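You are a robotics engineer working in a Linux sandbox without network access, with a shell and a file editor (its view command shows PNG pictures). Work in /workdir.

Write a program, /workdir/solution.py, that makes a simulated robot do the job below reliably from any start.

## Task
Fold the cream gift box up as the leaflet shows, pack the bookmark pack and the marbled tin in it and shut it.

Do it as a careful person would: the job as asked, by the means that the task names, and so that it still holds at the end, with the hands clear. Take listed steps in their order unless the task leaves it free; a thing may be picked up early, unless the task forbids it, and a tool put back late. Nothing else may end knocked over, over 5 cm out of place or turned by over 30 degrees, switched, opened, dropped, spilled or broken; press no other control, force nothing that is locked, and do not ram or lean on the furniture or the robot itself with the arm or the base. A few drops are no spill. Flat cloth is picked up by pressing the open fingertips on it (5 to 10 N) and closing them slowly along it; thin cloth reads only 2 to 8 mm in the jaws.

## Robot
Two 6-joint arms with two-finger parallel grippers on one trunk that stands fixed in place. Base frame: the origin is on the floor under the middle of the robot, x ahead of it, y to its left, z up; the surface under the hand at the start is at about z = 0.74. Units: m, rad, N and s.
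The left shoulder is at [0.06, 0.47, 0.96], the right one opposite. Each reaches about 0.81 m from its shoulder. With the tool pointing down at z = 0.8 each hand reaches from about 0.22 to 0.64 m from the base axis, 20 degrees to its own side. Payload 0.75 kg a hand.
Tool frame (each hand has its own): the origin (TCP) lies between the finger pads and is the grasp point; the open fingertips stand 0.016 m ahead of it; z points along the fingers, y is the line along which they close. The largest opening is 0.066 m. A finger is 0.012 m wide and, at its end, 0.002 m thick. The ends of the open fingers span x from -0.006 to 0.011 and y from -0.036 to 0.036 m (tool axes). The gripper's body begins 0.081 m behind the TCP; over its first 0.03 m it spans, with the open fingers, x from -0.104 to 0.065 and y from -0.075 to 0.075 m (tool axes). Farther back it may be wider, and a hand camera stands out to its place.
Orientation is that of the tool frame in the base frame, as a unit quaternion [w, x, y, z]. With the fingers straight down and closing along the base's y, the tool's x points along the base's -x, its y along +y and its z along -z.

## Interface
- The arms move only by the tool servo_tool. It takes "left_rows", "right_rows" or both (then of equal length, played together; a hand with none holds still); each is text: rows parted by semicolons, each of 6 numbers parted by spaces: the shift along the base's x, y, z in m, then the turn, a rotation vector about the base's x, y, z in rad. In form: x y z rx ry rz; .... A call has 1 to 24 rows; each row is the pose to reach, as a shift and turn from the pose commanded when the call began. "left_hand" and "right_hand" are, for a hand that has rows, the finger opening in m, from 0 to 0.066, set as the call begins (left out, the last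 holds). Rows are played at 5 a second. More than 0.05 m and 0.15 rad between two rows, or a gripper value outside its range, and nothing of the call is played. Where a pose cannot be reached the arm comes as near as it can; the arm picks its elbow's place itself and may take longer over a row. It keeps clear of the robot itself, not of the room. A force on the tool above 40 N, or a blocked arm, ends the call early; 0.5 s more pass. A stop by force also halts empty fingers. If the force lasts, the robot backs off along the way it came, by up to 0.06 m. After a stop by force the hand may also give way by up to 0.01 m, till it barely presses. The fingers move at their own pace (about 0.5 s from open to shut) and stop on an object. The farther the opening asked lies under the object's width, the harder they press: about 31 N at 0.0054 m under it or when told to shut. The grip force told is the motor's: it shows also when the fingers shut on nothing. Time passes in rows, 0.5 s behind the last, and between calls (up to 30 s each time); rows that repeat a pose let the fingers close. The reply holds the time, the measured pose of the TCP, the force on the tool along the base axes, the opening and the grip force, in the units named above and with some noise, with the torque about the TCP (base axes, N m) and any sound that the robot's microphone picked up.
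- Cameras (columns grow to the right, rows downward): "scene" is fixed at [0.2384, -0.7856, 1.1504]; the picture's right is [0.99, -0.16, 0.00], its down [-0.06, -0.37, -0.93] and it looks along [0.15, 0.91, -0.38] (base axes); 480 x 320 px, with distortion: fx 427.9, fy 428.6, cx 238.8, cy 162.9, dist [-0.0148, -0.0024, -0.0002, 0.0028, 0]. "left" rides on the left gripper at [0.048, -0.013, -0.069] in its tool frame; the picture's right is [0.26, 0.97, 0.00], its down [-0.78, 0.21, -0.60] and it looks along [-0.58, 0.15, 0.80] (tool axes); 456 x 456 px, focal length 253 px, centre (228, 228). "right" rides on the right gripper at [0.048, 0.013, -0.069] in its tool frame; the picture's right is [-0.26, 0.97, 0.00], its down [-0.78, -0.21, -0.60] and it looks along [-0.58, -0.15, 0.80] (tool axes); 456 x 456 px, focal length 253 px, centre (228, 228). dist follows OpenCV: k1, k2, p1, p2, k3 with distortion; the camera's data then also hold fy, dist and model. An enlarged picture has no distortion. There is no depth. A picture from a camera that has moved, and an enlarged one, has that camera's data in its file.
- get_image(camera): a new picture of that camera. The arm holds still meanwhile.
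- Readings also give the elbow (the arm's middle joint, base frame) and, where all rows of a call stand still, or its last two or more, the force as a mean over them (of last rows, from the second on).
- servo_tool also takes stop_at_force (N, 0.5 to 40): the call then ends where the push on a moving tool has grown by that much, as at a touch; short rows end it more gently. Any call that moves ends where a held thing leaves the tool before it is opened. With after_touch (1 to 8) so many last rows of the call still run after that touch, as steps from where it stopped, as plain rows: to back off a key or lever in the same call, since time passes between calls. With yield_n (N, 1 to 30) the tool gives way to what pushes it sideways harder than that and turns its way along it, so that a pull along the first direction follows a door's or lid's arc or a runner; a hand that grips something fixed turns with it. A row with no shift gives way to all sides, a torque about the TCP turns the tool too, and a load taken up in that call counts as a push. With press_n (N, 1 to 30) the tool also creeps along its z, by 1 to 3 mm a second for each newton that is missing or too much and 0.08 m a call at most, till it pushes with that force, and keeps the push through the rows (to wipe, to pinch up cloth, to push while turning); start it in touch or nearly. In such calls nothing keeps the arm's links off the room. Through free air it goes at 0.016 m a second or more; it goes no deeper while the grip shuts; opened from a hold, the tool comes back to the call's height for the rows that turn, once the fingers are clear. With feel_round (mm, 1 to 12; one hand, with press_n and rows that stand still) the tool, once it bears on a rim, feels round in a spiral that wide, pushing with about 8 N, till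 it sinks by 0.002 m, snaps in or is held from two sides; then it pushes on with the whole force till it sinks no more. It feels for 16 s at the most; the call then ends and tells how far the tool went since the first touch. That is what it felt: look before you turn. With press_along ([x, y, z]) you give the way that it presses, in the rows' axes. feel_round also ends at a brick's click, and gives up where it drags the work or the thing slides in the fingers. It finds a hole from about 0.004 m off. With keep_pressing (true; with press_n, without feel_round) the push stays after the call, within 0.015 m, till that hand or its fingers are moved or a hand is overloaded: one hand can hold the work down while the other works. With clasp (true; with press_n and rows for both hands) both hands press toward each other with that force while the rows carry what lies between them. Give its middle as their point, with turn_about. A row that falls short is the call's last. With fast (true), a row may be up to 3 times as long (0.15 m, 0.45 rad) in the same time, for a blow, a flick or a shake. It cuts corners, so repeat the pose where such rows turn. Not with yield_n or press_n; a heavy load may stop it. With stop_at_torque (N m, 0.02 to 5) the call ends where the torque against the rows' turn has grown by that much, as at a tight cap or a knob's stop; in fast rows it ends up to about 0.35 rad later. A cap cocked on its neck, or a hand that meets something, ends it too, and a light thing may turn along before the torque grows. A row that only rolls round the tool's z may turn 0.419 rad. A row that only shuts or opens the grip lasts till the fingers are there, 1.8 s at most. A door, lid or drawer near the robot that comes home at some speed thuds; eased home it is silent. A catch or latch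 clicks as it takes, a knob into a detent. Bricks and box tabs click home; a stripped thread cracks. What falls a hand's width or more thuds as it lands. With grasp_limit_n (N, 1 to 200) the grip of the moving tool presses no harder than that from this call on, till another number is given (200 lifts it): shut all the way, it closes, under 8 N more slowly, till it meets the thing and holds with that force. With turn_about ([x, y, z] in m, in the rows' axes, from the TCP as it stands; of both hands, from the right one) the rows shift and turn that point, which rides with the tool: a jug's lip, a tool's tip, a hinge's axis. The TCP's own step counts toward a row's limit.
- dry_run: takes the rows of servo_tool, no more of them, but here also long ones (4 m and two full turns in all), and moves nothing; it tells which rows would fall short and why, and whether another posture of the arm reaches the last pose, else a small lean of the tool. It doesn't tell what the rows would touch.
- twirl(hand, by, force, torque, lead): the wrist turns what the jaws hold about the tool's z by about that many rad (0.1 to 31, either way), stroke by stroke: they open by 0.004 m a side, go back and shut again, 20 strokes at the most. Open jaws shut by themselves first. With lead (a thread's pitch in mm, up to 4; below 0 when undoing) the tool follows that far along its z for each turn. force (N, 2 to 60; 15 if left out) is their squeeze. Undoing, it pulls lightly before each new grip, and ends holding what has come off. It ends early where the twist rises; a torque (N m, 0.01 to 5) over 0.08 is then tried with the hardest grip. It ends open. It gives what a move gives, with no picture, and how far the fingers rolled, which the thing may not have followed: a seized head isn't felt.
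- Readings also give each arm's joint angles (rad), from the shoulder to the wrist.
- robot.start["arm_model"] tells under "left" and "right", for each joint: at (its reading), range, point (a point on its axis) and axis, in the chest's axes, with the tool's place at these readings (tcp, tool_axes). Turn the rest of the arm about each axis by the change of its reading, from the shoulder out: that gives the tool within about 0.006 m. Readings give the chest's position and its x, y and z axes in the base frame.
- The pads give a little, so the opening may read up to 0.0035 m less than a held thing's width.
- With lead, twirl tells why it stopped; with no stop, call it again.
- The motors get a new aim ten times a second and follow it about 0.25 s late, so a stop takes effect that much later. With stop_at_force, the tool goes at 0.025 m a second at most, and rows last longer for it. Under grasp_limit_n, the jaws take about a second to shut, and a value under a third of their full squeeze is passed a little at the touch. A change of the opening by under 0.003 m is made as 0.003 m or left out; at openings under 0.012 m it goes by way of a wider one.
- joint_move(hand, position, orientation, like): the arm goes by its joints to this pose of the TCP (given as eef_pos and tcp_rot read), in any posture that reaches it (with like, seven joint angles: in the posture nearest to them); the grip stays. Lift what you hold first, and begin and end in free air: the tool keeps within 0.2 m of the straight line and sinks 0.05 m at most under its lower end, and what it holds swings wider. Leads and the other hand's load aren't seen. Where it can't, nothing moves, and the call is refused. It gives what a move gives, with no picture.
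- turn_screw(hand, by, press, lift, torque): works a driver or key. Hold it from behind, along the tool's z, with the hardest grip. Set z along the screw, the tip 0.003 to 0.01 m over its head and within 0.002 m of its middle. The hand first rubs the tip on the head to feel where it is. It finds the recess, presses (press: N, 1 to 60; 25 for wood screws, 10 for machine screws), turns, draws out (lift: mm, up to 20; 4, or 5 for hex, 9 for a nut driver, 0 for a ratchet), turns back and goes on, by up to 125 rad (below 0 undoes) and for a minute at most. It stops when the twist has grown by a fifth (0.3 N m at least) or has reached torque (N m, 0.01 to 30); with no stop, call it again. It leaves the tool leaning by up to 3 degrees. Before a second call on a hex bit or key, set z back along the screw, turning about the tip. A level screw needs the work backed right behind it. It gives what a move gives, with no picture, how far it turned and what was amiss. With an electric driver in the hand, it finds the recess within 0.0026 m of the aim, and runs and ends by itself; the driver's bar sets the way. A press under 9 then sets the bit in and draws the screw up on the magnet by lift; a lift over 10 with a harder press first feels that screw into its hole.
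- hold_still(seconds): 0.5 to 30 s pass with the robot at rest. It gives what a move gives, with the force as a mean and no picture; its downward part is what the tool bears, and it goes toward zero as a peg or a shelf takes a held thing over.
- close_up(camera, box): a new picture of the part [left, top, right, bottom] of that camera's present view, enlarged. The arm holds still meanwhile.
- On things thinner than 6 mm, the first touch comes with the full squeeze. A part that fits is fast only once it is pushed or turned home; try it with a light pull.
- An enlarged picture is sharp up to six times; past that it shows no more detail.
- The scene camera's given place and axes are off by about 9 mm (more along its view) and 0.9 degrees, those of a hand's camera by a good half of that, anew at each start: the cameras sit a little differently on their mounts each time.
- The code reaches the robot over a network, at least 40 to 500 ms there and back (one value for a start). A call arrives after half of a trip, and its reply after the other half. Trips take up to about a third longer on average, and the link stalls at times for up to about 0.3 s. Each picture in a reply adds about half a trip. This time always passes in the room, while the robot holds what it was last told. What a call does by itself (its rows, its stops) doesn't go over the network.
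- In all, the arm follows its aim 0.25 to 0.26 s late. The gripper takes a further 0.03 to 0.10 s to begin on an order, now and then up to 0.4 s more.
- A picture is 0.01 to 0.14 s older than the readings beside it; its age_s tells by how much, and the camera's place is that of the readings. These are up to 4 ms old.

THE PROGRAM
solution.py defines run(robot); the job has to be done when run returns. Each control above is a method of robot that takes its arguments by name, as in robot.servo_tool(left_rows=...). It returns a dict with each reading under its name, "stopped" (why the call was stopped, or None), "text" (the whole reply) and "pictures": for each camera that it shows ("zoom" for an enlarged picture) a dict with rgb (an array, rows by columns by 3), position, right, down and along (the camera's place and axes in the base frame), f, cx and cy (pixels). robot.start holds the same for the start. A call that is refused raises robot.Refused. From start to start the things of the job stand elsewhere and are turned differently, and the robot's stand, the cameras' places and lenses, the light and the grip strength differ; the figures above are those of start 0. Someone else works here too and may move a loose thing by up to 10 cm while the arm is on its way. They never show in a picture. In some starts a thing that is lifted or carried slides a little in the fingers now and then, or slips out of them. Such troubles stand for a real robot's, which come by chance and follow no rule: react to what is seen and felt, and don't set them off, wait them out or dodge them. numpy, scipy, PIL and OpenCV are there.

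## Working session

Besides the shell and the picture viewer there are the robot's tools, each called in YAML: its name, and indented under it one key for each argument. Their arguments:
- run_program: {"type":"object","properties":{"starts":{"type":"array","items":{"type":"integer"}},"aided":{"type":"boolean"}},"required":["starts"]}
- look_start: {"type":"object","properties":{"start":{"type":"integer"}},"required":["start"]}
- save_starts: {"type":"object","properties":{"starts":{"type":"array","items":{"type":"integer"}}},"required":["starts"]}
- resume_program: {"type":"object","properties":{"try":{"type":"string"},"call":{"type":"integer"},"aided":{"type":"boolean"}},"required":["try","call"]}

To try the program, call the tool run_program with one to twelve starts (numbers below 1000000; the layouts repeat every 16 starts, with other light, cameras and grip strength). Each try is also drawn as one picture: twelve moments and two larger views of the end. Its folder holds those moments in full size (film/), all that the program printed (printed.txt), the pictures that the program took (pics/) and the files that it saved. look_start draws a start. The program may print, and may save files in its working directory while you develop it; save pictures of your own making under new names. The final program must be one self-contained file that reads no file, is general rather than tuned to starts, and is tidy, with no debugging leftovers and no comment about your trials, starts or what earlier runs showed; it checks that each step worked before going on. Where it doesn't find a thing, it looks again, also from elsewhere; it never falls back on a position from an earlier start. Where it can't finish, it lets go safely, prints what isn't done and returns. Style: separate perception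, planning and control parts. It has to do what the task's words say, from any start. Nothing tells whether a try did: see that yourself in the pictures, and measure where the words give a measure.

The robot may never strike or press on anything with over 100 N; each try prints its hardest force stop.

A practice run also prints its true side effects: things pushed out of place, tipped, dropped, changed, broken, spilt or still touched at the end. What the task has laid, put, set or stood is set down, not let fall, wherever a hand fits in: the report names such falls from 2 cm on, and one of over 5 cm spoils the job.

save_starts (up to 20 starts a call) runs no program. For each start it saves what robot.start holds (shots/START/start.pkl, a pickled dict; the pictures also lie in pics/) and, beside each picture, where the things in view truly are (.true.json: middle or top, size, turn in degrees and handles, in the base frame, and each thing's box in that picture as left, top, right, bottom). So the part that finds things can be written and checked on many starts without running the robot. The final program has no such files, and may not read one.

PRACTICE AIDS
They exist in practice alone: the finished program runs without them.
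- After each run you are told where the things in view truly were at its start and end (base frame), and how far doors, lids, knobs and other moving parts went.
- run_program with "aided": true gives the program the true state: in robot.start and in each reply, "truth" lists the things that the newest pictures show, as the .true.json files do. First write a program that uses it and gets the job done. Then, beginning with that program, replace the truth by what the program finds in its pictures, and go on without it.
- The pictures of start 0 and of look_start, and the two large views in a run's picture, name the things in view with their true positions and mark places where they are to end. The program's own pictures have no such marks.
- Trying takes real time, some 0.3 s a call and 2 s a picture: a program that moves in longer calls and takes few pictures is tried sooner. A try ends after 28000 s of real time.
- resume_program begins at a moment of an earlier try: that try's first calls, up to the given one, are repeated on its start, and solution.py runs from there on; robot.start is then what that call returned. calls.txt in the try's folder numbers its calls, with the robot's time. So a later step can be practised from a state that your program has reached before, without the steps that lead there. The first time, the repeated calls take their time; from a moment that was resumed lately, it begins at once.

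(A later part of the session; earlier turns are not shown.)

run_program:
  starts: [12,1,2,10]
  aided: true

```text
start 12: the program ran to its end; ended at 299 s after 205 calls; force stops 0; side effects: none; picture: runs/060_start12/film.png
truly, at the start (base frame, m): cream gift box middle [0.387, 0.029, 0.741], turned 2.0 degrees; bookmark pack middle [0.295, -0.261, 0.749], turned -161.0 degrees; cream gift box inside top [0.387, 0.031, 0.743], turned 2.0 degrees; marbled tin middle [0.39, -0.251, 0.75], turned 44.0 degrees; cream gift box back wall middle [0.384, 0.119, 0.741], turned to -0.0 degrees (shut 90.0, open 0.0); cream gift box left back ear middle [0.269, 0.115, 0.741], turned to 0.0 degrees (shut 90.0, open 0.0); cream gift box left side middle [0.272, 0.026, 0.741], turned to 0.0 degrees (shut 90.0, open 0.0); cream gift box lid middle [0.382, 0.204, 0.741], turned to -0.0 degrees (shut 90.0, open 0.0); cream gift box left lid wing middle [0.277, 0.204, 0.741], turned to 0.0 degrees (shut 90.0, open 0.0); cream gift box front wall middle [0.389, -0.061, 0.741], turned to -0.0 degrees (shut 90.0, open 0.0); cream gift box right back ear middle [0.499, 0.122, 0.741], turned to 0.0 degrees (shut 90.0, open 0.0); cream gift box left front ear middle [0.274, -0.067, 0.741], turned to -0.0 degrees (shut 90.0, open 0.0); cream gift box right side middle [0.502, 0.032, 0.741], turned to 0.0 degrees (shut 90.0, open 0.0); cream gift box inner wall middle [0.391, -0.115, 0.741], turned to 0.0 degrees (shut 90.0, open 0.0); cream gift box wall top middle [0.39, -0.088, 0.741], turned to -0.0 degrees (shut 90.0, open 0.0); cream gift box right lid wing middle [0.486, 0.21, 0.741], turned to 0.0 degrees (shut 90.0, open 0.0)
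truly, at the end (base frame, m): cream gift box middle [0.386, 0.145, 0.742], turned -1.0 degrees; bookmark pack middle [0.295, -0.261, 0.749], turned -161.0 degrees; cream gift box inside top [0.386, 0.147, 0.743], turned -1.0 degrees; marbled tin middle [0.39, -0.251, 0.75], turned 44.0 degrees; cream gift box left back ear middle [0.313, 0.217, 0.771], turned to 72.8 degrees (shut 90.0, open 0.0); cream gift box back wall middle [0.387, 0.235, 0.742], turned to -0.0 degrees (shut 90.0, open 0.0); cream gift box left lid wing middle [0.283, 0.324, 0.742], turned to 0.4 degrees (shut 90.0, open 0.0); cream gift box lid middle [0.387, 0.32, 0.741], turned to 0.0 degrees (shut 90.0, open 0.0); cream gift box left side middle [0.288, 0.146, 0.764], turned to 73.8 degrees (shut 90.0, open 0.0); cream gift box right back ear middle [0.483, 0.234, 0.765], turned to -0.4 degrees (shut 90.0, open 0.0); cream gift box lid flap middle [0.388, 0.401, 0.742], turned to 0.3 degrees (shut 90.0, open 0.0); cream gift box right lid wing middle [0.492, 0.322, 0.742], turned to 0.6 degrees (shut 90.0, open 0.0); cream gift box right side middle [0.482, 0.144, 0.765], turned to 79.3 degrees (shut 90.0, open 0.0); cream gift box left front ear middle [0.286, 0.053, 0.764], turned to -2.4 degrees (shut 90.0, open 0.0); cream gift box front wall middle [0.385, 0.055, 0.742], turned to -0.0 degrees (shut 90.0, open 0.0); cream gift box right front ear middle [0.481, 0.052, 0.765], turned to -0.5 degrees (shut 90.0, open 0.0)
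truly, parts that move: cream gift box back wall turns from 90 (shut) to 0 (open) degrees: -0 at the start, -0.1 to 0.2 on the way, -0 at the end; cream gift box left back ear turns from 90 (shut) to 0 (open) degrees: 0 at the start, -17.5 to 134.9 on the way, 72.8 at the end; cream gift box left side turns from 90 (shut) to 0 (open) degrees: 0 at the start, 0 to 142.5 on the way, 73.8 at the end; cream gift box lid turns from 90 (shut) to 0 (open) degrees: -0 at the start, -0.2 to 0.1 on the way, 0 at the end; cream gift box left lid wing turns from 90 (shut) to 0 (open) degrees: 0 at the start, 0 to 0.4 on the way, 0.4 at the end; cream gift box front wall turns from 90 (shut) to 0 (open) degrees: -0 at the start, -0.2 to 0.7 on the way, -0 at the end; cream gift box right back ear turns from 90 (shut) to 0 (open) degrees: 0 at the start, -6.3 to 0.3 on the way, -0.4 at the end; cream gift box left front ear turns from 90 (shut) to 0 (open) degrees: -0 at the start, -17.6 to 1 on the way, -2.4 at the end
0 things @0-47 t70 [386.   28.6   2. ] 
1 room @47-47 t70 [386.   28.6   2. ] 
2 ready @47-98 t147 [390.4 139.5  -0.3] 
REACH 135 left hand out of reach, approached as far as the arm can: row 3 (row 3: the arm would meet the robot's body; short by 0.007 m and 0.0 rad)
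REACH 136 left hand out of reach, approached as far as the arm can: row 1 (row 1: the arm would meet the robot's body; short by 0.029 m and 0.052 rad)
3 up @98-170 t248 [402.6 136.4   1. ] ns=82 nfe=-2 nbe=-2 fs=80
4 wall @170-189 t273 [384.6 146.7   2.6] ri=8 ns=82 nfe=-2 nbe=-2 fs=79
STOP 199 stopped in row 4 (left hand): the arm was blocked (hand on the other arm); the commanded pose is now the measured one
Trouble: stopped in row 4 (left hand): the arm was blocked (hand on the other arm); the commanded pose is now the measured one
FAILED 5 turn the back ears in @ 205 stopped in row 4 (left hand): the arm was blocked (hand on the other arm); the commanded pose is now the measured one ns=74 nfe=-2 nbe=73 fs=79

start 1: the program ran to its end; ended at 350 s after 204 calls; force stops 0; side effects: none; picture: runs/060_start1/film.png
truly, at the start (base frame, m): cream gift box middle [0.377, 0.007, 0.741], turned -35.0 degrees; bookmark pack middle [0.484, -0.275, 0.749], turned 56.0 degrees; cream gift box inside top [0.378, 0.009, 0.743], turned -35.0 degrees; marbled tin middle [0.303, -0.23, 0.75], turned -14.0 degrees; cream gift box left side middle [0.283, 0.074, 0.741], turned to 0.0 degrees (shut 90.0, open 0.0); cream gift box back wall middle [0.429, 0.081, 0.741], turned to -0.0 degrees (shut 90.0, open 0.0); cream gift box left back ear middle [0.335, 0.147, 0.741], turned to 0.0 degrees (shut 90.0, open 0.0); cream gift box front wall middle [0.325, -0.067, 0.741], turned to -0.0 degrees (shut 90.0, open 0.0); cream gift box wall top middle [0.309, -0.089, 0.741], turned to -0.0 degrees (shut 90.0, open 0.0); cream gift box lid middle [0.478, 0.15, 0.741], turned to -0.0 degrees (shut 90.0, open 0.0); cream gift box left lid wing middle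 [0.395, 0.213, 0.741], turned to 0.0 degrees (shut 90.0, open 0.0); cream gift box right side middle [0.471, -0.059, 0.741], turned to 0.0 degrees (shut 90.0, open 0.0); cream gift box inner wall middle [0.294, -0.11, 0.741], turned to 0.0 degrees (shut 90.0, open 0.0); cream gift box right back ear middle [0.523, 0.014, 0.741], turned to 0.0 degrees (shut 90.0, open 0.0); cream gift box right front ear middle [0.418, -0.135, 0.741], turned to -0.0 degrees (shut 90.0, open 0.0); cream gift box right lid wing middle [0.565, 0.092, 0.741], turned to 0.0 degrees (shut 90.0, open 0.0)
truly, at the end (base frame, m): cream gift box middle [0.401, 0.136, 0.742], turned -4.0 degrees; bookmark pack middle [0.484, -0.275, 0.749], turned 56.0 degrees; cream gift box inside top [0.401, 0.138, 0.743], turned -4.0 degrees; marbled tin middle [0.303, -0.23, 0.75], turned -14.0 degrees; cream gift box left back ear middle [0.333, 0.211, 0.77], turned to 73.9 degrees (shut 90.0, open 0.0); cream gift box left lid wing middle [0.307, 0.32, 0.742], turned to 0.3 degrees (shut 90.0, open 0.0); cream gift box back wall middle [0.406, 0.226, 0.742], turned to -0.0 degrees (shut 90.0, open 0.0); cream gift box lid middle [0.411, 0.311, 0.741], turned to 0.0 degrees (shut 90.0, open 0.0); cream gift box left side middle [0.304, 0.142, 0.765], turned to 76.5 degrees (shut 90.0, open 0.0); cream gift box lid flap middle [0.416, 0.392, 0.742], turned to 0.4 degrees (shut 90.0, open 0.0); cream gift box right back ear middle [0.502, 0.22, 0.765], turned to -0.5 degrees (shut 90.0, open 0.0); cream gift box right lid wing middle [0.516, 0.308, 0.742], turned to 0.3 degrees (shut 90.0, open 0.0); cream gift box right side middle [0.496, 0.13, 0.765], turned to 79.9 degrees (shut 90.0, open 0.0);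 cream gift box left front ear middle [0.298, 0.05, 0.764], turned to 0.3 degrees (shut 90.0, open 0.0); cream gift box front wall middle [0.395, 0.046, 0.741], turned to 0.0 degrees (shut 90.0, open 0.0); cream gift box wall top middle [0.393, 0.019, 0.742], turned to 7.3 degrees (shut 90.0, open 0.0)
truly, parts that move: cream gift box left side turns from 90 (shut) to 0 (open) degrees: 0 at the start, 0 to 139.6 on the way, 76.5 at the end; cream gift box back wall turns from 90 (shut) to 0 (open) degrees: -0 at the start, -0.1 to 0.2 on the way, -0 at the end; cream gift box left back ear turns from 90 (shut) to 0 (open) degrees: 0 at the start, -10.6 to 133.9 on the way, 73.9 at the end; cream gift box front wall turns from 90 (shut) to 0 (open) degrees: -0 at the start, -0.4 to 0.7 on the way, 0 at the end; cream gift box wall top turns from 90 (shut) to 0 (open) degrees: -0 at the start, -0.2 to 27 on the way, 7.3 at the end; cream gift box lid turns from 90 (shut) to 0 (open) degrees: -0 at the start, -0.2 to 0.1 on the way, 0 at the end; cream gift box left lid wing turns from 90 (shut) to 0 (open) degrees: 0 at the start, 0 to 0.4 on the way, 0.3 at the end; cream gift box right side turns from 90 (shut) to 0 (open) degrees: 0 at the start, 0 to 139.2 on the way, 79.9 at the end
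0 things @0-47 t81 [375.8   7.  -35.2] 
1 room @47-47 t81 [375.8   7.  -35.2] 
2 ready @47-92 t165 [389.  149.2  -1.2] 
REACH 129 left hand out of reach, approached as far as the arm can: row 2 (row 2: the arm would meet the robot's body; short by 0.004 m and 0.0 rad)
REACH 130 left hand out of reach, approached as far as the arm can: row 1 (row 1: the arm would meet the robot's body; short by 0.03 m and 0.052 rad)
REACH 131 left hand out of reach, approached as far as the arm can: row 1 (row 1: the arm would meet the robot's body; short by 0.012 m and 0.07 rad)
REACH 137 left hand out of reach, approached as far as the arm can: row 2 (row 2: the arm would meet the robot's body; short by 0.003 m and 0.0 rad)
REACH 138 left hand out of reach, approached as far as the arm can: row 1 (row 1: the arm would meet the robot's body; short by 0.028 m and 0.052 rad)
3 up @92-177 t304 [405.7 143.5   0.7] ns=81 fs=80
4 wall @177-188 t319 [404.3 148.5   0.4] ri=7 ns=81 fs=80
STOP 198 stopped in row 4 (left hand): the arm was blocked (hand on the other arm); the commanded pose is now the measured one
Trouble: stopped in row 4 (left hand): the arm was blocked (hand on the other arm); the commanded pose is now the measured one
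FAILED 5 turn the back ears in @ 204 stopped in row 4 (left hand): the arm was blocked (hand on the other arm); the commanded pose is now the measured one ri=7 ns=76 nbe=74 fs=80

start 2: the program ran to its end; ended at 249 s after 165 calls; force stops 0; side effects: none; picture: runs/060_start2/film.png
truly, at the start (base frame, m): cream gift box middle [0.523, 0.286, 0.741], turned -48.0 degrees; bookmark pack middle [0.488, 0.033, 0.749], turned 137.0 degrees; cream gift box inside top [0.524, 0.287, 0.743], turned -48.0 degrees; marbled tin middle [0.349, 0.045, 0.75], turned -93.0 degrees; cream gift box left side middle [0.445, 0.371, 0.741], turned to 0.0 degrees (shut 90.0, open 0.0); cream gift box left front ear middle [0.377, 0.309, 0.741], turned to -0.0 degrees (shut 90.0, open 0.0); cream gift box left back ear middle [0.512, 0.431, 0.741], turned to 0.0 degrees (shut 90.0, open 0.0); cream gift box inner wall middle [0.416, 0.189, 0.741], turned to 0.0 degrees (shut 90.0, open 0.0); cream gift box front wall middle [0.456, 0.225, 0.741], turned to -0.0 degrees (shut 90.0, open 0.0); cream gift box wall top middle [0.436, 0.207, 0.741], turned to -0.0 degrees (shut 90.0, open 0.0); cream gift box back wall middle [0.589, 0.346, 0.741], turned to -0.0 degrees (shut 90.0, open 0.0); cream gift box right front ear middle [0.531, 0.138, 0.741], turned to -0.0 degrees (shut 90.0, open 0.0); cream gift box left lid wing middle [0.585, 0.483, 0.741], turned to 0.0 degrees (shut 90.0, open 0.0); cream gift box lid middle [0.653, 0.403, 0.741], turned to -0.0 degrees (shut 90.0, open 0.0); cream gift box right side middle [0.6, 0.2, 0.741], turned to 0.0 degrees (shut 90.0, open 0.0); cream gift box right back ear middle [0.666, 0.261, 0.741], turned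 to 0.0 degrees (shut 90.0, open 0.0)
truly, at the end (base frame, m): cream gift box middle [0.386, -0.019, 0.742], turned 1.0 degrees; bookmark pack middle [0.407, -0.301, 0.749], turned 92.0 degrees; cream gift box inside top [0.386, -0.017, 0.743], turned 1.0 degrees; marbled tin middle [0.517, -0.238, 0.75], turned -98.0 degrees; cream gift box lid flap middle [0.381, 0.237, 0.742], turned to 1.0 degrees (shut 90.0, open 0.0); cream gift box inner wall middle [0.389, -0.162, 0.742], turned to 0.3 degrees (shut 90.0, open 0.0); cream gift box lid middle [0.382, 0.156, 0.741], turned to 0.1 degrees (shut 90.0, open 0.0); cream gift box left lid wing middle [0.278, 0.157, 0.742], turned to 1.0 degrees (shut 90.0, open 0.0); cream gift box wall top middle [0.389, -0.136, 0.742], turned to -0.1 degrees (shut 90.0, open 0.0); cream gift box left front ear middle [0.273, -0.114, 0.742], turned to -0.1 degrees (shut 90.0, open 0.0); cream gift box front wall middle [0.388, -0.109, 0.742], turned to -0.2 degrees (shut 90.0, open 0.0); cream gift box right lid wing middle [0.487, 0.161, 0.742], turned to 1.1 degrees (shut 90.0, open 0.0); cream gift box back wall middle [0.384, 0.071, 0.742], turned to -0.1 degrees (shut 90.0, open 0.0); cream gift box left back ear middle [0.269, 0.068, 0.742], turned to 0.2 degrees (shut 90.0, open 0.0); cream gift box right front ear middle [0.503, -0.109, 0.742], turned to 0.0 degrees (shut 90.0, open 0.0); cream gift box left side middle [0.271, -0.021, 0.742], turned to 0.1 degrees (shut 90.0, open 0.0)
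truly, parts that move: cream gift box left side turns from 90 (shut) to 0 (open) degrees: 0 at the start, -0.1 to 0.3 on the way, 0.1 at the end; cream gift box left front ear turns from 90 (shut) to 0 (open) degrees: -0 at the start, -0.1 to 0.3 on the way, -0.1 at the end; cream gift box left back ear turns from 90 (shut) to 0 (open) degrees: 0 at the start, 0 to 0.3 on the way, 0.2 at the end; cream gift box inner wall turns from 90 (shut) to 0 (open) degrees: 0 at the start, 0 to 0.3 on the way, 0.3 at the end; cream gift box front wall turns from 90 (shut) to 0 (open) degrees: -0 at the start, -0.2 to 0.2 on the way, -0.2 at the end; cream gift box wall top turns from 90 (shut) to 0 (open) degrees: -0 at the start, -0.1 to -0 on the way, -0.1 at the end; cream gift box back wall turns from 90 (shut) to 0 (open) degrees: -0 at the start, -0.1 to 0.1 on the way, -0.1 at the end; cream gift box right front ear turns from 90 (shut) to 0 (open) degrees: -0 at the start, -0 to 0.1 on the way, 0 at the end
0 things @0-47 t72 [523.  278.5 -48.2] 
1 room @47-66 t108 [523.  278.5 -48.2] 
Trouble: the box does not slide
FAILED 2 lay the blank ready @ 165 the box does not slide

start 10: the program ran to its end; ended at 342 s after 189 calls; force stops 1, the hardest at 40 N; side effects: none; picture: runs/060_start10/film.png
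truly, at the start (base frame, m): cream gift box middle [0.504, 0.131, 0.741], turned 164.0 degrees; bookmark pack middle [0.597, -0.312, 0.749], turned -127.0 degrees; cream gift box inside top [0.504, 0.129, 0.743], turned 164.0 degrees; marbled tin middle [0.619, -0.211, 0.75], turned 50.0 degrees; cream gift box right side middle [0.394, 0.163, 0.741], turned to 0.0 degrees (shut 90.0, open 0.0); cream gift box right back ear middle [0.369, 0.077, 0.741], turned to 0.0 degrees (shut 90.0, open 0.0); cream gift box right front ear middle [0.42, 0.252, 0.741], turned to -0.0 degrees (shut 90.0, open 0.0); cream gift box right lid wing middle [0.354, -0.011, 0.741], turned to 0.0 degrees (shut 90.0, open 0.0); cream gift box back wall middle [0.479, 0.044, 0.741], turned to -0.0 degrees (shut 90.0, open 0.0); cream gift box front wall middle [0.53, 0.218, 0.741], turned to -0.0 degrees (shut 90.0, open 0.0); cream gift box lid middle [0.456, -0.037, 0.741], turned to -0.0 degrees (shut 90.0, open 0.0); cream gift box wall top middle [0.537, 0.243, 0.741], turned to -0.0 degrees (shut 90.0, open 0.0); cream gift box inner wall middle [0.544, 0.269, 0.741], turned to 0.0 degrees (shut 90.0, open 0.0); cream gift box lid flap middle [0.433, -0.115, 0.741], turned to 0.0 degrees (shut 90.0, open 0.0); cream gift box left side middle [0.615, 0.099, 0.741], turned to 0.0 degrees (shut 90.0, open 0.0); cream gift box left back ear middle [0.59, 0.013, 0.741], turned to 0.0 degrees (shut 90.0, open 0.0)
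truly, at the end (base frame, m): cream gift box middle [0.435, 0.171, 0.742], turned -4.0 degrees; bookmark pack middle [0.597, -0.312, 0.749], turned -127.0 degrees; cream gift box inside top [0.435, 0.173, 0.743], turned -4.0 degrees; marbled tin middle [0.619, -0.211, 0.75], turned 50.0 degrees; cream gift box left back ear middle [0.327, 0.269, 0.742], turned to 0.3 degrees (shut 90.0, open 0.0); cream gift box left lid wing middle [0.343, 0.356, 0.742], turned to 0.4 degrees (shut 90.0, open 0.0); cream gift box left side middle [0.32, 0.179, 0.742], turned to 0.1 degrees (shut 90.0, open 0.0); cream gift box back wall middle [0.441, 0.261, 0.742], turned to -0.0 degrees (shut 90.0, open 0.0); cream gift box lid middle [0.447, 0.346, 0.741], turned to 0.0 degrees (shut 90.0, open 0.0); cream gift box right back ear middle [0.537, 0.254, 0.765], turned to -0.5 degrees (shut 90.0, open 0.0); cream gift box left front ear middle [0.314, 0.087, 0.742], turned to -0.0 degrees (shut 90.0, open 0.0); cream gift box lid flap middle [0.453, 0.426, 0.742], turned to 0.5 degrees (shut 90.0, open 0.0); cream gift box right side middle [0.53, 0.165, 0.765], turned to 80.8 degrees (shut 90.0, open 0.0); cream gift box front wall middle [0.429, 0.081, 0.742], turned to 0.4 degrees (shut 90.0, open 0.0); cream gift box right lid wing middle [0.552, 0.342, 0.742], turned to 0.9 degrees (shut 90.0, open 0.0); cream gift box wall top middle [0.427, 0.054, 0.742], turned to -0.0 degrees (shut 90.0, open 0.0)
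truly, parts that move: cream gift box right side turns from 90 (shut) to 0 (open) degrees: 0 at the start, -0.1 to 138.7 on the way, 80.8 at the end; cream gift box right back ear turns from 90 (shut) to 0 (open) degrees: 0 at the start, -6 to 0.2 on the way, -0.5 at the end; cream gift box right front ear turns from 90 (shut) to 0 (open) degrees: -0 at the start, -5.9 to 0.3 on the way, -1 at the end; cream gift box right lid wing turns from 90 (shut) to 0 (open) degrees: 0 at the start, 0 to 0.9 on the way, 0.9 at the end; cream gift box back wall turns from 90 (shut) to 0 (open) degrees: -0 at the start, -0.2 to 0.1 on the way, -0 at the end; cream gift box front wall turns from 90 (shut) to 0 (open) degrees: -0 at the start, -0.1 to 0.8 on the way, 0.4 at the end; cream gift box lid turns from 90 (shut) to 0 (open) degrees: -0 at the start, -0.1 to 0.2 on the way, 0 at the end; cream gift box wall top turns from 90 (shut) to 0 (open) degrees: -0 at the start, -0.1 to 0.3 on the way, -0 at the end
0 things @0-47 t84 [497.9 130.6 163.9] 
1 room @47-47 t84 [497.9 130.6 163.9] 
2 ready @47-144 t265 [426.2 161.9  -1.6] 
STOP 183 stopped in row 1 (left hand): the force on the tool passed its limit at 40 N (the readings are from after the stop); the commanded pose is now the mea
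Trouble: stopped in row 1 (left hand): the force on the tool passed its limit at 40 N (the readings are from after the stop); the commanded pose is now the measured one
FAILED 3 fold the sides up @ 189 stopped in row 1 (left hand): the force on the tool passed its limit at 40 N (the readings are from after the stop); the commanded pose is now the measured one fs=81
```

```bash
cd /workdir; c(){ sed 's/  */ /g; s/\[ /[/g; s/\. / /g; s/\.\]/]/g' | cut -c1-${1:-170}; }; sed -n '/STEP 3/,/STEP 4/p' runs/060_start12/log.txt | c | sed -n '1,58p'; echo; sed -n '/STEP 5/,$p' runs/060_start12/log.txt | c | head -14;  grep -E "^  (17[6-9]|18[0-3]) " runs/060_start10/log.txt | c; sed -n '/STEP 2/,$p' runs/060_start2/log.txt | grep LOOK | c 130 | head -12
```

```text
== STEP 3 fold the sides up call 98
 99 t150 L n10 at [116.5 24.1 98.9] miss [6 9.1 4.4] w65.5 F[-9 10 -2] | 
 100 t151 L n3 at [112 15.3 76.6] miss [1.5 0.3 4.1] w65.5 F[2 -1 2] | 
LOOK 101 l box ok=1 q=0.91 n=89 tries=1 cpu0.2 spot [390.6 138.2 -0.1] d[0.2 -1.2 0.2] bias [-0.1 0.6 1 ] err [-0.9 -1 0.4]
 102 t152 L n2 at [113.4 14.7 24.8] miss [1.7 -0.3 3.6] w65.5 F[-10 7 2] | 
 103 t154 L n5 at [113 15.6 2.4] miss [1.4 0.6 1.3] w65.5 F[5 -5 21] | 
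 104 t155 L n4 at [110.3 15.9 2.6] miss [1.7 0.9 1.4] w57.7 F[-5 4 19] | 
 105 t157 L n5 at [105.2 15.5 18.3] miss [2.9 0.5 -0.1] w51.9 F[8 -5 17] | fs=41
 106 t159 L n6 at [113.5 15.3 63 ] miss [1.8 0.3 2.7] w65.9 F[-12 8 0] | fs=16
 107 t160 L n2 at [113.1 15.3 93 ] miss [2.6 0.3 -1.5] w65.9 F[1 -1 -5] | fs=16
 108 t161 L n3 at [112.1 15.9 74.5] miss [1.6 0.9 2 ] w65.9 F[-2 1 3] | fs=16
LOOK 109 l box ok=1 q=0.88 n=107 tries=1 cpu0.5 spot [384 138.3 -0.2] d[-6.6 0.1 -0 ] bias [0.5 -0 1 ] err [-0.7 -3.7 0.5] fs=16/16~3
 110 t163 L n2 at [110.5 13.7 38.4] miss [0.6 -1.3 2.7] w65.9 F[1 -2 4] | fs=16
 111 t165 L n6 at [109.6 14.8 3.5] miss [-0.2 -0.2 1 ] w65.9 F[3 -2 22] | fs=16
 112 t166 L n4 at [106.3 14.7 3.3] miss [-0.6 -0.3 0.8] w59.7 F[2 -2 22] | fs=16
 113 t168 L n6 at [96 15.2 20.8] miss [-0.1 0.2 -0.5] w47.6 F[6 -5 16] | fs=68
 114 t170 L n7 at [109.8 15 62.2] miss [1.2 -0 1.9] w63.6 F[-11 8 1] | fs=33
 115 t171 L n2 at [110.5 14.6 93.4] miss [-0 -0.4 -1.1] w63.6 F[-0 -1 -5] | fs=33
 116 t172 L n3 at [111 15.1 74.7] miss [0.5 0.1 2.2] w63.6 F[2 -1 4] | fs=33
LOOK 117 l box ok=1 q=0.91 n=80 tries=1 cpu0.5 spot [375.6 142.6 0 ] d[-8.4 4.3 0.2] bias [0.6 -0.3 0.3] err [0.1 -1.9 0.4] fs=35/33~2
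 118 t174 L n1 at [103.1 14.7 46 ] miss [-1 -0.3 -2.1] w63.6 F[13 -10 -6] | fs=33
 119 t176 L n6 at [103.4 15.2 2.6] miss [-0.7 0.2 0.1] w63.6 F[4 -4 21] | fs=33
 120 t177 L n4 at [99 15.2 2.7] miss [-2.1 0.2 0.2] w54.6 F[0 0 23] | fs=38
 121 t179 L n6 at [79.9 14.6 12.7] miss [-5.2 -0.4 -5.8] w24.2 F[3 -4 14] | fs=119
 122 t184 L n24 at [78.3 16.4 10.9] miss [4.8 1.4 4.5] w2.3 F[6 -4 21] | fs=139 ffe=-6 fbe=-6
 123 t185 L n1 at [78.3 16.4 10.9] miss [4.8 1.4 4.5] w2.3 F[6 -4 21] | fs=139 ffe=-6 fbe=-6
 124 t187 L n1 at [77.3 18.3 9.9] miss [0.1 3.3 0.1] w16.4 F[-0 1 10] | fs=124
 125 t188 L n1 at [81.9 18 12.1] miss [0.2 3 0.1] w26.1 F[-2 2 11] | fs=107
 126 t189 L n5 at [92.3 16.5 16 ] miss [2.5 1.5 1.9] w38.2 F[-7 6 2] | fs=80
 127 t191 L n3 at [97.6 16.2 64.7] miss [1.5 1.2 0 ] w50.3 F[-0 -1 -5] | fs=80
 128 t192 L n2 at [110.8 15.4 94.3] miss [0.3 0.4 -0.2] w65.9 F[-10 7 -0] | fs=80
 129 t193 L n3 at [111.2 15.8 75 ] miss [0.7 0.8 2.5] w65.9 F[2 -1 3] | fs=80
LOOK 130 l box ok=1 q=0.81 n=93 tries=1 cpu0.7 spot [370.6 145.7 0.2] d[-5 3.1 0.2] bias [0.3 -0.2 0.4] err [-0.9 -0.8 0.6] fs=80/80~1
 131 t195 L n5 at [-111.5 -1.7 93.9] miss [-1 -1.7 -0.6] w65.9 F[5 -8 -2] | fs=80
 132 t196 L n3 at [-111.7 -0.1 72.3] miss [-1.2 -0.1 -0.2] w65.9 F[-0 -2 4] | fs=80
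LOOK 133 l box ok=1 q=0.86 n=89 tries=1 cpu0.2 spot [370.4 145.6 -0.4] d[-0.2 -0 -0.6] bias [0.2 0 0.7] err [-1.1 -0.9 0 ] fs=80/80~2
 134 t198 L n2 at [-111.8 0.1 21.8] miss [-0.1 0.1 0.4] w65.9 F[1 -2 3] | fs=80
 135 t199 L n5 at [-111.7 0.4 8.4] miss [0 0.4 7.3] w65.9 F[2 -1 4] | fs=80 left hand out of reach, approached as far as the arm can: row 3 (row 3: the arm would meet the
REACH 135 left hand out of reach, approached as far as the arm can: row 3 (row 3: the arm would meet the robot's body; short by 0.007 m and 0.0 rad)
 136 t201 L n4 at [-112.5 0.8 6.8] miss [-3.9 0.8 5.6] w42.1 F[-1 1 2] | fs=80 left hand out of reach, approached as far as the arm can: row 1 (row 1: the arm would meet 
REACH 136 left hand out of reach, approached as far as the arm can: row 1 (row 1: the arm would meet the robot's body; short by 0.029 m and 0.052 rad)
 137 t203 L n6 at [-103 9.4 3.8] miss [-6.2 9.4 -11.1] w0.0 F[-3 -1 7] | fs=80
 138 t204 L n6 at [-106.2 3.2 56.8] miss [-2.5 3.2 -3.5] w50.3 F[5 -8 -3] | fs=80
 139 t206 L n2 at [-111.7 3 90.8] miss [-1.2 3 -3.7] w65.5 F[0 -1 -6] | fs=80
 140 t207 L n3 at [-112.5 3.7 69.1] miss [-2 3.7 -3.4] w65.5 F[2 -1 4] | fs=80
LOOK 141 l box ok=1 q=0.80 n=110 tries=1 cpu0.5 spot [385.7 142.2 0.2] d[15.3 -3.4 0.6] bias [-1 0.2 0.1] err [-3.6 0.7 0.4] ns=14/0~2 fs=80/80~2
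 142 t208 L n2 at [-111.4 0.5 20.9] miss [0.3 0.5 -0.2] w65.5 F[-3 5 3] | fs=80
 143 t210 L n5 at [-109.9 -0.9 0.9] miss [1.7 -0.9 -0.1] w65.5 F[-4 6 22] | fs=80
 144 t211 L n4 at [-107.1 -0.7 1.2] miss [1.6 -0.7 -0 ] w59.3 F[-0 2 22] | fs=80
 145 t213 L n5 at [-103.2 -0.5 17.5] miss [-0.3 -0.5 -1.1] w52.3 F[-5 0 18] | ns=42 fs=80
 146 t215 L n6 at [-112.3 0.1 59.4] miss [-0.6 0.1 -0.8] w65.9 F[5 -8 -3] | ns=16 fs=80
 147 t216 L n2 at [-110 0.5 94.1] miss [0.5 0.5 -0.4] w65.9 F[-1 1 -6] | ns=16 fs=80
 148 t217 L n3 at [-109.9 1.1 71.4] miss [0.6 1.1 -1.1] w65.9 F[1 -2 4] | ns=16 fs=80
LOOK 149 l box ok=1 q=0.87 n=110 tries=1 cpu0.4 spot [390.8 139.9 0.1] d[5.1 -2.3 -0.1] bias [-0.3 0.1 0.8] err [-1 -0.9 0.1] ns=18/16~2 fs=80/80~2
 150 t218 L n2 at [-111.2 -0.3 36 ] miss [-1.3 -0.3 0.3] w65.9 F[-4 6 3] | ns=16 fs=80
 151 t220 L n6 at [-110.7 1.5 2.9] miss [-0.9 1.5 0.4] w65.9 F[-1 3 26] | ns=16 fs=80
 152 t222 L n4 at [-107.4 1.5 3.2] miss [-0.6 1.5 0.7] w58.1 F[1 0 23] | ns=16 fs=80
 153 t224 L n6 at [-102.5 2.7 20.1] miss [-6.5 2.7 -0.9] w44.5 F[-7 4 21] | ns=65 fs=80

== STEP 5 turn the back ears in call 189
 190 t275 L n6 at [-91.7 106.3 96.9] miss [1.5 1.1 -0.1] w40.2 F[5 -5 -3] | ri=8 ns=82 nfe=-2 nbe=-2 fs=79
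 191 t276 L n3 at [-92 107.3 73.8] miss [1.2 2.1 -1.2] w40.2 F[1 -1 4] | ri=8 ns=82 nfe=-2 nbe=-2 fs=79
LOOK 192 l box ok=1 q=0.65 n=76 tries=1 cpu0.2 spot [385.2 146.8 2.8] d[0.6 0.1 0.3] bias [-0.4 -0.1 -0.2] err [-0.3 -1.2 0.4] ri=8/8~2 ns=80/82~1 nfe=-2/-2~0 nbe=-2/-2~0
 193 t279 R n9 at [-1.2 -89 40.4] miss [-1.2 1 1.4] w60.1 F[2 1 3] | ri=8 ns=82 nfe=-2 nbe=-2 fs=79
 194 t281 R n3 at [-1.9 -88.3 18.7] miss [-1.9 1.7 1.7] w60.1 F[-9 -8 5] | ri=8 ns=82 nfe=-2 nbe=-2 fs=79
 195 t282 R n4 at [-1.9 -88.2 6.2] miss [-1.9 1.8 1.2] w60.1 F[-4 -6 19] | ri=8 ns=82 nfe=-2 nbe=-2 fs=79
 196 t283 L n3 at [-100.1 107.4 30.2] miss [-0.4 2.3 0.2] w30.0 F[1 -2 4] | ri=8 ns=82 nfe=-2 nbe=-2 fs=79
 197 t284 L n3 at [-95 107.2 29.7] miss [0.4 2 -0.3] w8.6 F[-5 5 2] | ri=8 ns=82 nfe=-2 fs=79
 198 t290 L n20 at [-59.9 35.7 29.2] miss [11.3 9.2 -0.8] w4.3 F[7 3 5] | ri=8 ns=86 nfe=-2 nbe=135 fs=79
 199 t291 L n12 at [-59.2 39.1 30.3] miss [22.2 16.6 0.3] w13.7 F[1 1 0] | ri=8 ns=83 nfe=-2 nbe=126 fs=79
STOP 199 stopped in row 4 (left hand): the arm was blocked (hand on the other arm); the commanded pose is now the measured one
 200 t292 L n3 at [-60.2 39.7 70.6] miss [-1 0.6 -1.2] w25.4 F[0 -0 -6] | ri=8 ns=74 nfe=-2 nbe=73 fs=79
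 201 t293 R n3 at [-3.2 -87.9 65.9] miss [-1.5 -2.3 -5.9] w65.9 F[0 -0 -5] | ri=8 ns=74 nfe=-2 nbe=73 fs=79
 177 t325 L n5 at [4 191.6 97.4] miss [4 1.6 1.9] w66.1 F[7 -2 -3] | fs=81
 178 t326 L n3 at [1.3 191.6 73.7] miss [1.3 1.6 0.2] w66.1 F[1 0 4] | fs=81
 180 t329 L n5 at [0.3 190 2.3] miss [0.3 -0 -1.2] w39.5 F[-0 0 12] | fs=81
 181 t330 L n3 at [24.5 186.8 2.3] miss [-8.4 -1.8 -1.2] w39.2 F[-11 2 13] | fs=81
 182 t332 L n2 at [30.8 187.3 2.2] miss [-2.1 -1.3 -1.3] w39.2 F[-11 2 12] | fs=81
 183 t333 L n4 at [-1.5 189.1 2.9] miss [-1.5 -0.9 -100.6] w60.2 F[7 -2 -3] | fs=81
LOOK 71 l box ok=1 q=0.84 n=120 tries=1 cpu0.2 spot [523.7 278.6 -48.5] d[0.6 0 -0.3] bias [-0.2 0.1 0.8] err [1.2 -6.9 -0.7]
LOOK 76 l box ok=0 q=0.09 n=124 tries=1 cpu0.2 spot [338.8 -2.4 -48.1] d[-0.2 4.2 0 ] bias [-0.2 0.1 0.8] err [-69 -24.9 -27.3]
LOOK 79 l box ok=1 q=0.92 n=221 tries=2 cpu1.0 spot [403.1 17.8 -21.3] d[64.1 24.4 26.9] bias [0 0.1 0.3] err [-4.7 -4.7 -0.4]
LOOK 82 l box ok=1 q=0.87 n=62 tries=1 cpu0.2 spot [403.5 16.7 -21.6] d[0.4 -1 -0.3] bias [-0.1 0.5 0.2] err [-4.2 -5.8 -0.8]
LOOK 87 l box ok=1 q=0.84 n=62 tries=1 cpu0.3 spot [372 -30.2 -17.6] d[12 -9 3.7] bias [-0.8 0.5 -0.2] err [-6.9 -4.8 -0.9]
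LOOK 90 l box ok=1 q=0.85 n=155 tries=1 cpu0.3 spot [374 -30.6 -17.3] d[2 -0.4 0.3] bias [-1 0.2 1.3] err [-4.9 -5.2 -0.6]
LOOK 97 l box ok=1 q=0.91 n=166 tries=1 cpu0.2 spot [385.5 -28 1.7] d[5.5 -3 1.7] bias [-0.4 0.2 1.4] err [-3.9 -5.5 -0.5]
LOOK 102 l box ok=1 q=0.79 n=53 tries=1 cpu0.2 spot [386.6 -28.2 1.7] d[1 -0.2 0.1] bias [-0.5 0 0.7] err [-2.9 -5.7 -0.4]
LOOK 107 l box ok=0 q=0.28 n=52 tries=1 cpu0.2 spot [389.9 129.7 0.1] d[-1.7 -10.3 -1.6] bias [-0.5 0 0.7] err [-14.9 11.7 -7.5]
LOOK 110 l box ok=1 q=0.69 n=194 tries=2 cpu1.0 spot [402.8 112.6 7.5] d[11.2 -27.4 5.8] bias [0 0.1 1 ] err [-1.9 -5.4 -0.1]
LOOK 113 l box ok=1 q=0.81 n=85 tries=1 cpu0.2 spot [402.7 112.3 7.5] d[-0.1 -0.3 -0.1] bias [0.1 0.2 0.5] err [-2 -5.7 -0.2]
LOOK 118 l box ok=1 q=0.85 n=103 tries=1 cpu0.2 spot [391.3 -29.1 11 ] d[4.1 -4.6 3.5] bias [-0.3 0.4 0.3] err [-5.8 -4.7 -0.6]
```

```bash
cd /workdir; sed -n 108,126p dev/prim.py; grep -h -E "right side|left side|over|held" runs/036_start12/printed.txt runs/03[345]_start12/printed.txt 2>/dev/null | cut -c1-170 | head -14; ls runs/060_start10/film; grep -E "^  18[2-5]" runs/060_start10/log.txt | cut -c1-150
```

```text
def claw2(b,h,H,e,L,th0,a,phi,s,lean=0,N=18,F=12,over=0,hold=0,name='',side=0,top=None):
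    frame(b); Hw=W(b,H[0],H[1],0); ew=b.Y@np.array([e[0],e[1],0.]); k=np.cross(ew,Z)
    if s is None: s=min((1,-1),key=lambda s:max(abs(ik(h,Hw,rv(k*f*D)@down(s*ew))[5]) for f in (0,23,46)))
    R=lambda f: rv(k*f*D)@rv(ew*lean*D)@down(s*ew)
    A=lambda z,f,w,n=0,a=a: tip(Hw-ew*a/1000+Z*(z+2.5+3*abs(np.sin(lean*D))+2*np.sin(max(f,0)*D))/1000,R(f),-s*w/2000,F=Z*n)
    f0=0 if th0>4 else -2.5
    hh=L*np.sin(th0*D); w0=a+L*np.cos(th0*D)
    go(b,**{h:A((top or hh)+20,f0,66,0,a-side)},hands={h:0.066})
    b.move(**{h:[A(10,f0,66,0,a-side),A(6,f0,66),A(0,f0,66),A(0,f0,66,N/2),A(0,f0,66,N)]},step=0.02)
    b.move(**{h:A(0,f0,w0,N)},hands={h:0.0},hold=3,grasp_limit_n=F); say(b,name+' close',h)
    w0=b.a[h].w*1000; a2=w0-L*np.cos(th0*D)
    fs=np.linspace(f0,phi,int(np.ceil((phi-f0)/8.4))+1)[1:]
    b.move(**{h:[A(0,f,opening(a2,L,hh,f*D),N) for f in fs]},astep=.149); say(b,'  roll',h)
    if over:
        b.move(**{h:A(0,phi,10,N*.7)},hands={h:0.0},hold=4,grasp_limit_n=over); say(b,'  over',h)
    if hold: b.call('hold_still',seconds=hold); say(b,'  held',h)
    w=b.a[h].w*1000; w2=min(66,max(w+16,50))
    b.move(**{h:[A(0,phi*.8,(w+w2)/2,5),A(3,phi*.6,w2),A(8,phi*.4,w2),A((top or L*.8)+20,0,w2)]},hands={h:w2/1000},grasp_limit_n=200)
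    say(b,'  open',h)
12 right side close [141.   15.6  -0.8] [80.2 15.9  1.6] w60.8 F10  | d [ 2.9 -0.4] 0.1 t0
18 right side close [135.8  16.3   1. ] [77.3 16.8  1.6] w58.5 F10  | d [ 0.3 -0. ] 0.0 t0
24 right side close [125.6  14.5   1. ] [69.4 14.8  1.7] w56.2 F7 rs=39 | d [ 0.1 -0. ] 0.1 t0
26   over [78.4 17.5 11.7] [77.  17.5 10.2] w2.0 F20 rbe=-3 rfe=-3 rs=137 | d [-2.5  1.8] 0.2 t0
27   held [78.3 17.5 11.5] [76.9 17.5 10.1] w2.0 F21  | d [-2.5  1.8] 0.2 t0
32 left side close [-85.4   1.1   9.6] [-141.5    1.4    7.3] w56.2 F0  | d [-0.   0.1] -0.0 t0
38 left side close [-93.2   3.5   5.5] [-126.2    3.3    4.2] w33.1 F0  | d [9.9 0. ] 1.5 t0
44 left side close [-79.5   3.9   1.9] [-137.9    3.7   -0.4] w58.5 F9  | d [ 0.4 -0.7] 0.2 t0
50 left side close [-77.7   4.8   2.1] [-137.     4.7    2.1] w59.3 F9  | d [-0.3 -0. ] -0.1 t0
56 left side close [-73.5   2.1   2.1] [-130.8    2.7    2.1] w57.3 F10  | d [-0.6 -0. ] -0.3 t0
58   over [-80.3   6.    2.2] [-85.1   6.    7.3] w7.0 F26 lbe=-10 lfe=-10 ls=140 | d [-0.6 -0. ] -0.3 t0
59   held [-80.3   6.    2.1] [-84.8   5.9   7. ] w6.6 F25 lbe=-17 lfe=-17 ls=142 | d [-0.5 -0.1] -0.4 t0
223   over [-58.3 177.6   2.6] [-63.4 177.6   7.9] w7.4 F24 llw=166 | d [-2.  -0.6] -0.0 t0
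224   held [-58.2 177.5   2.6] [-63.  177.5   7.7] w7.0 F24 iw=104 | d [-2.  -0.7] -0.2 t0
00_0s.png
01_11s.png
02_34s.png
03_52s.png
04_75s.png
05_100s.png
06_130s.png
07_157s.png
08_198s.png
09_237s.png
10_295s.png
11_342s.png
  182 t332 L n2 at [ 30.8 187.3   2.2] miss [-2.1 -1.3 -1.3] w39.2 F[-11.   2.  12.] | fs=81
  183 t333 L n4 at [ -1.5 189.1   2.9] miss [  -1.5   -0.9 -100.6] w60.2 F[ 7. -2. -3.] | fs=81
  184 t334 L n3 at [ -5.3 187.7  66.5] miss [-3.8 -1.3 -3.8] w66.1 F[ 0. -1. -6.] | fs=81
  185 t336 R n2 at [ -88.8 -442.   206.9] miss [ 0.9  0.3 -0.3] w65.5 F[ 0.  1. -6.] | fs=81
```

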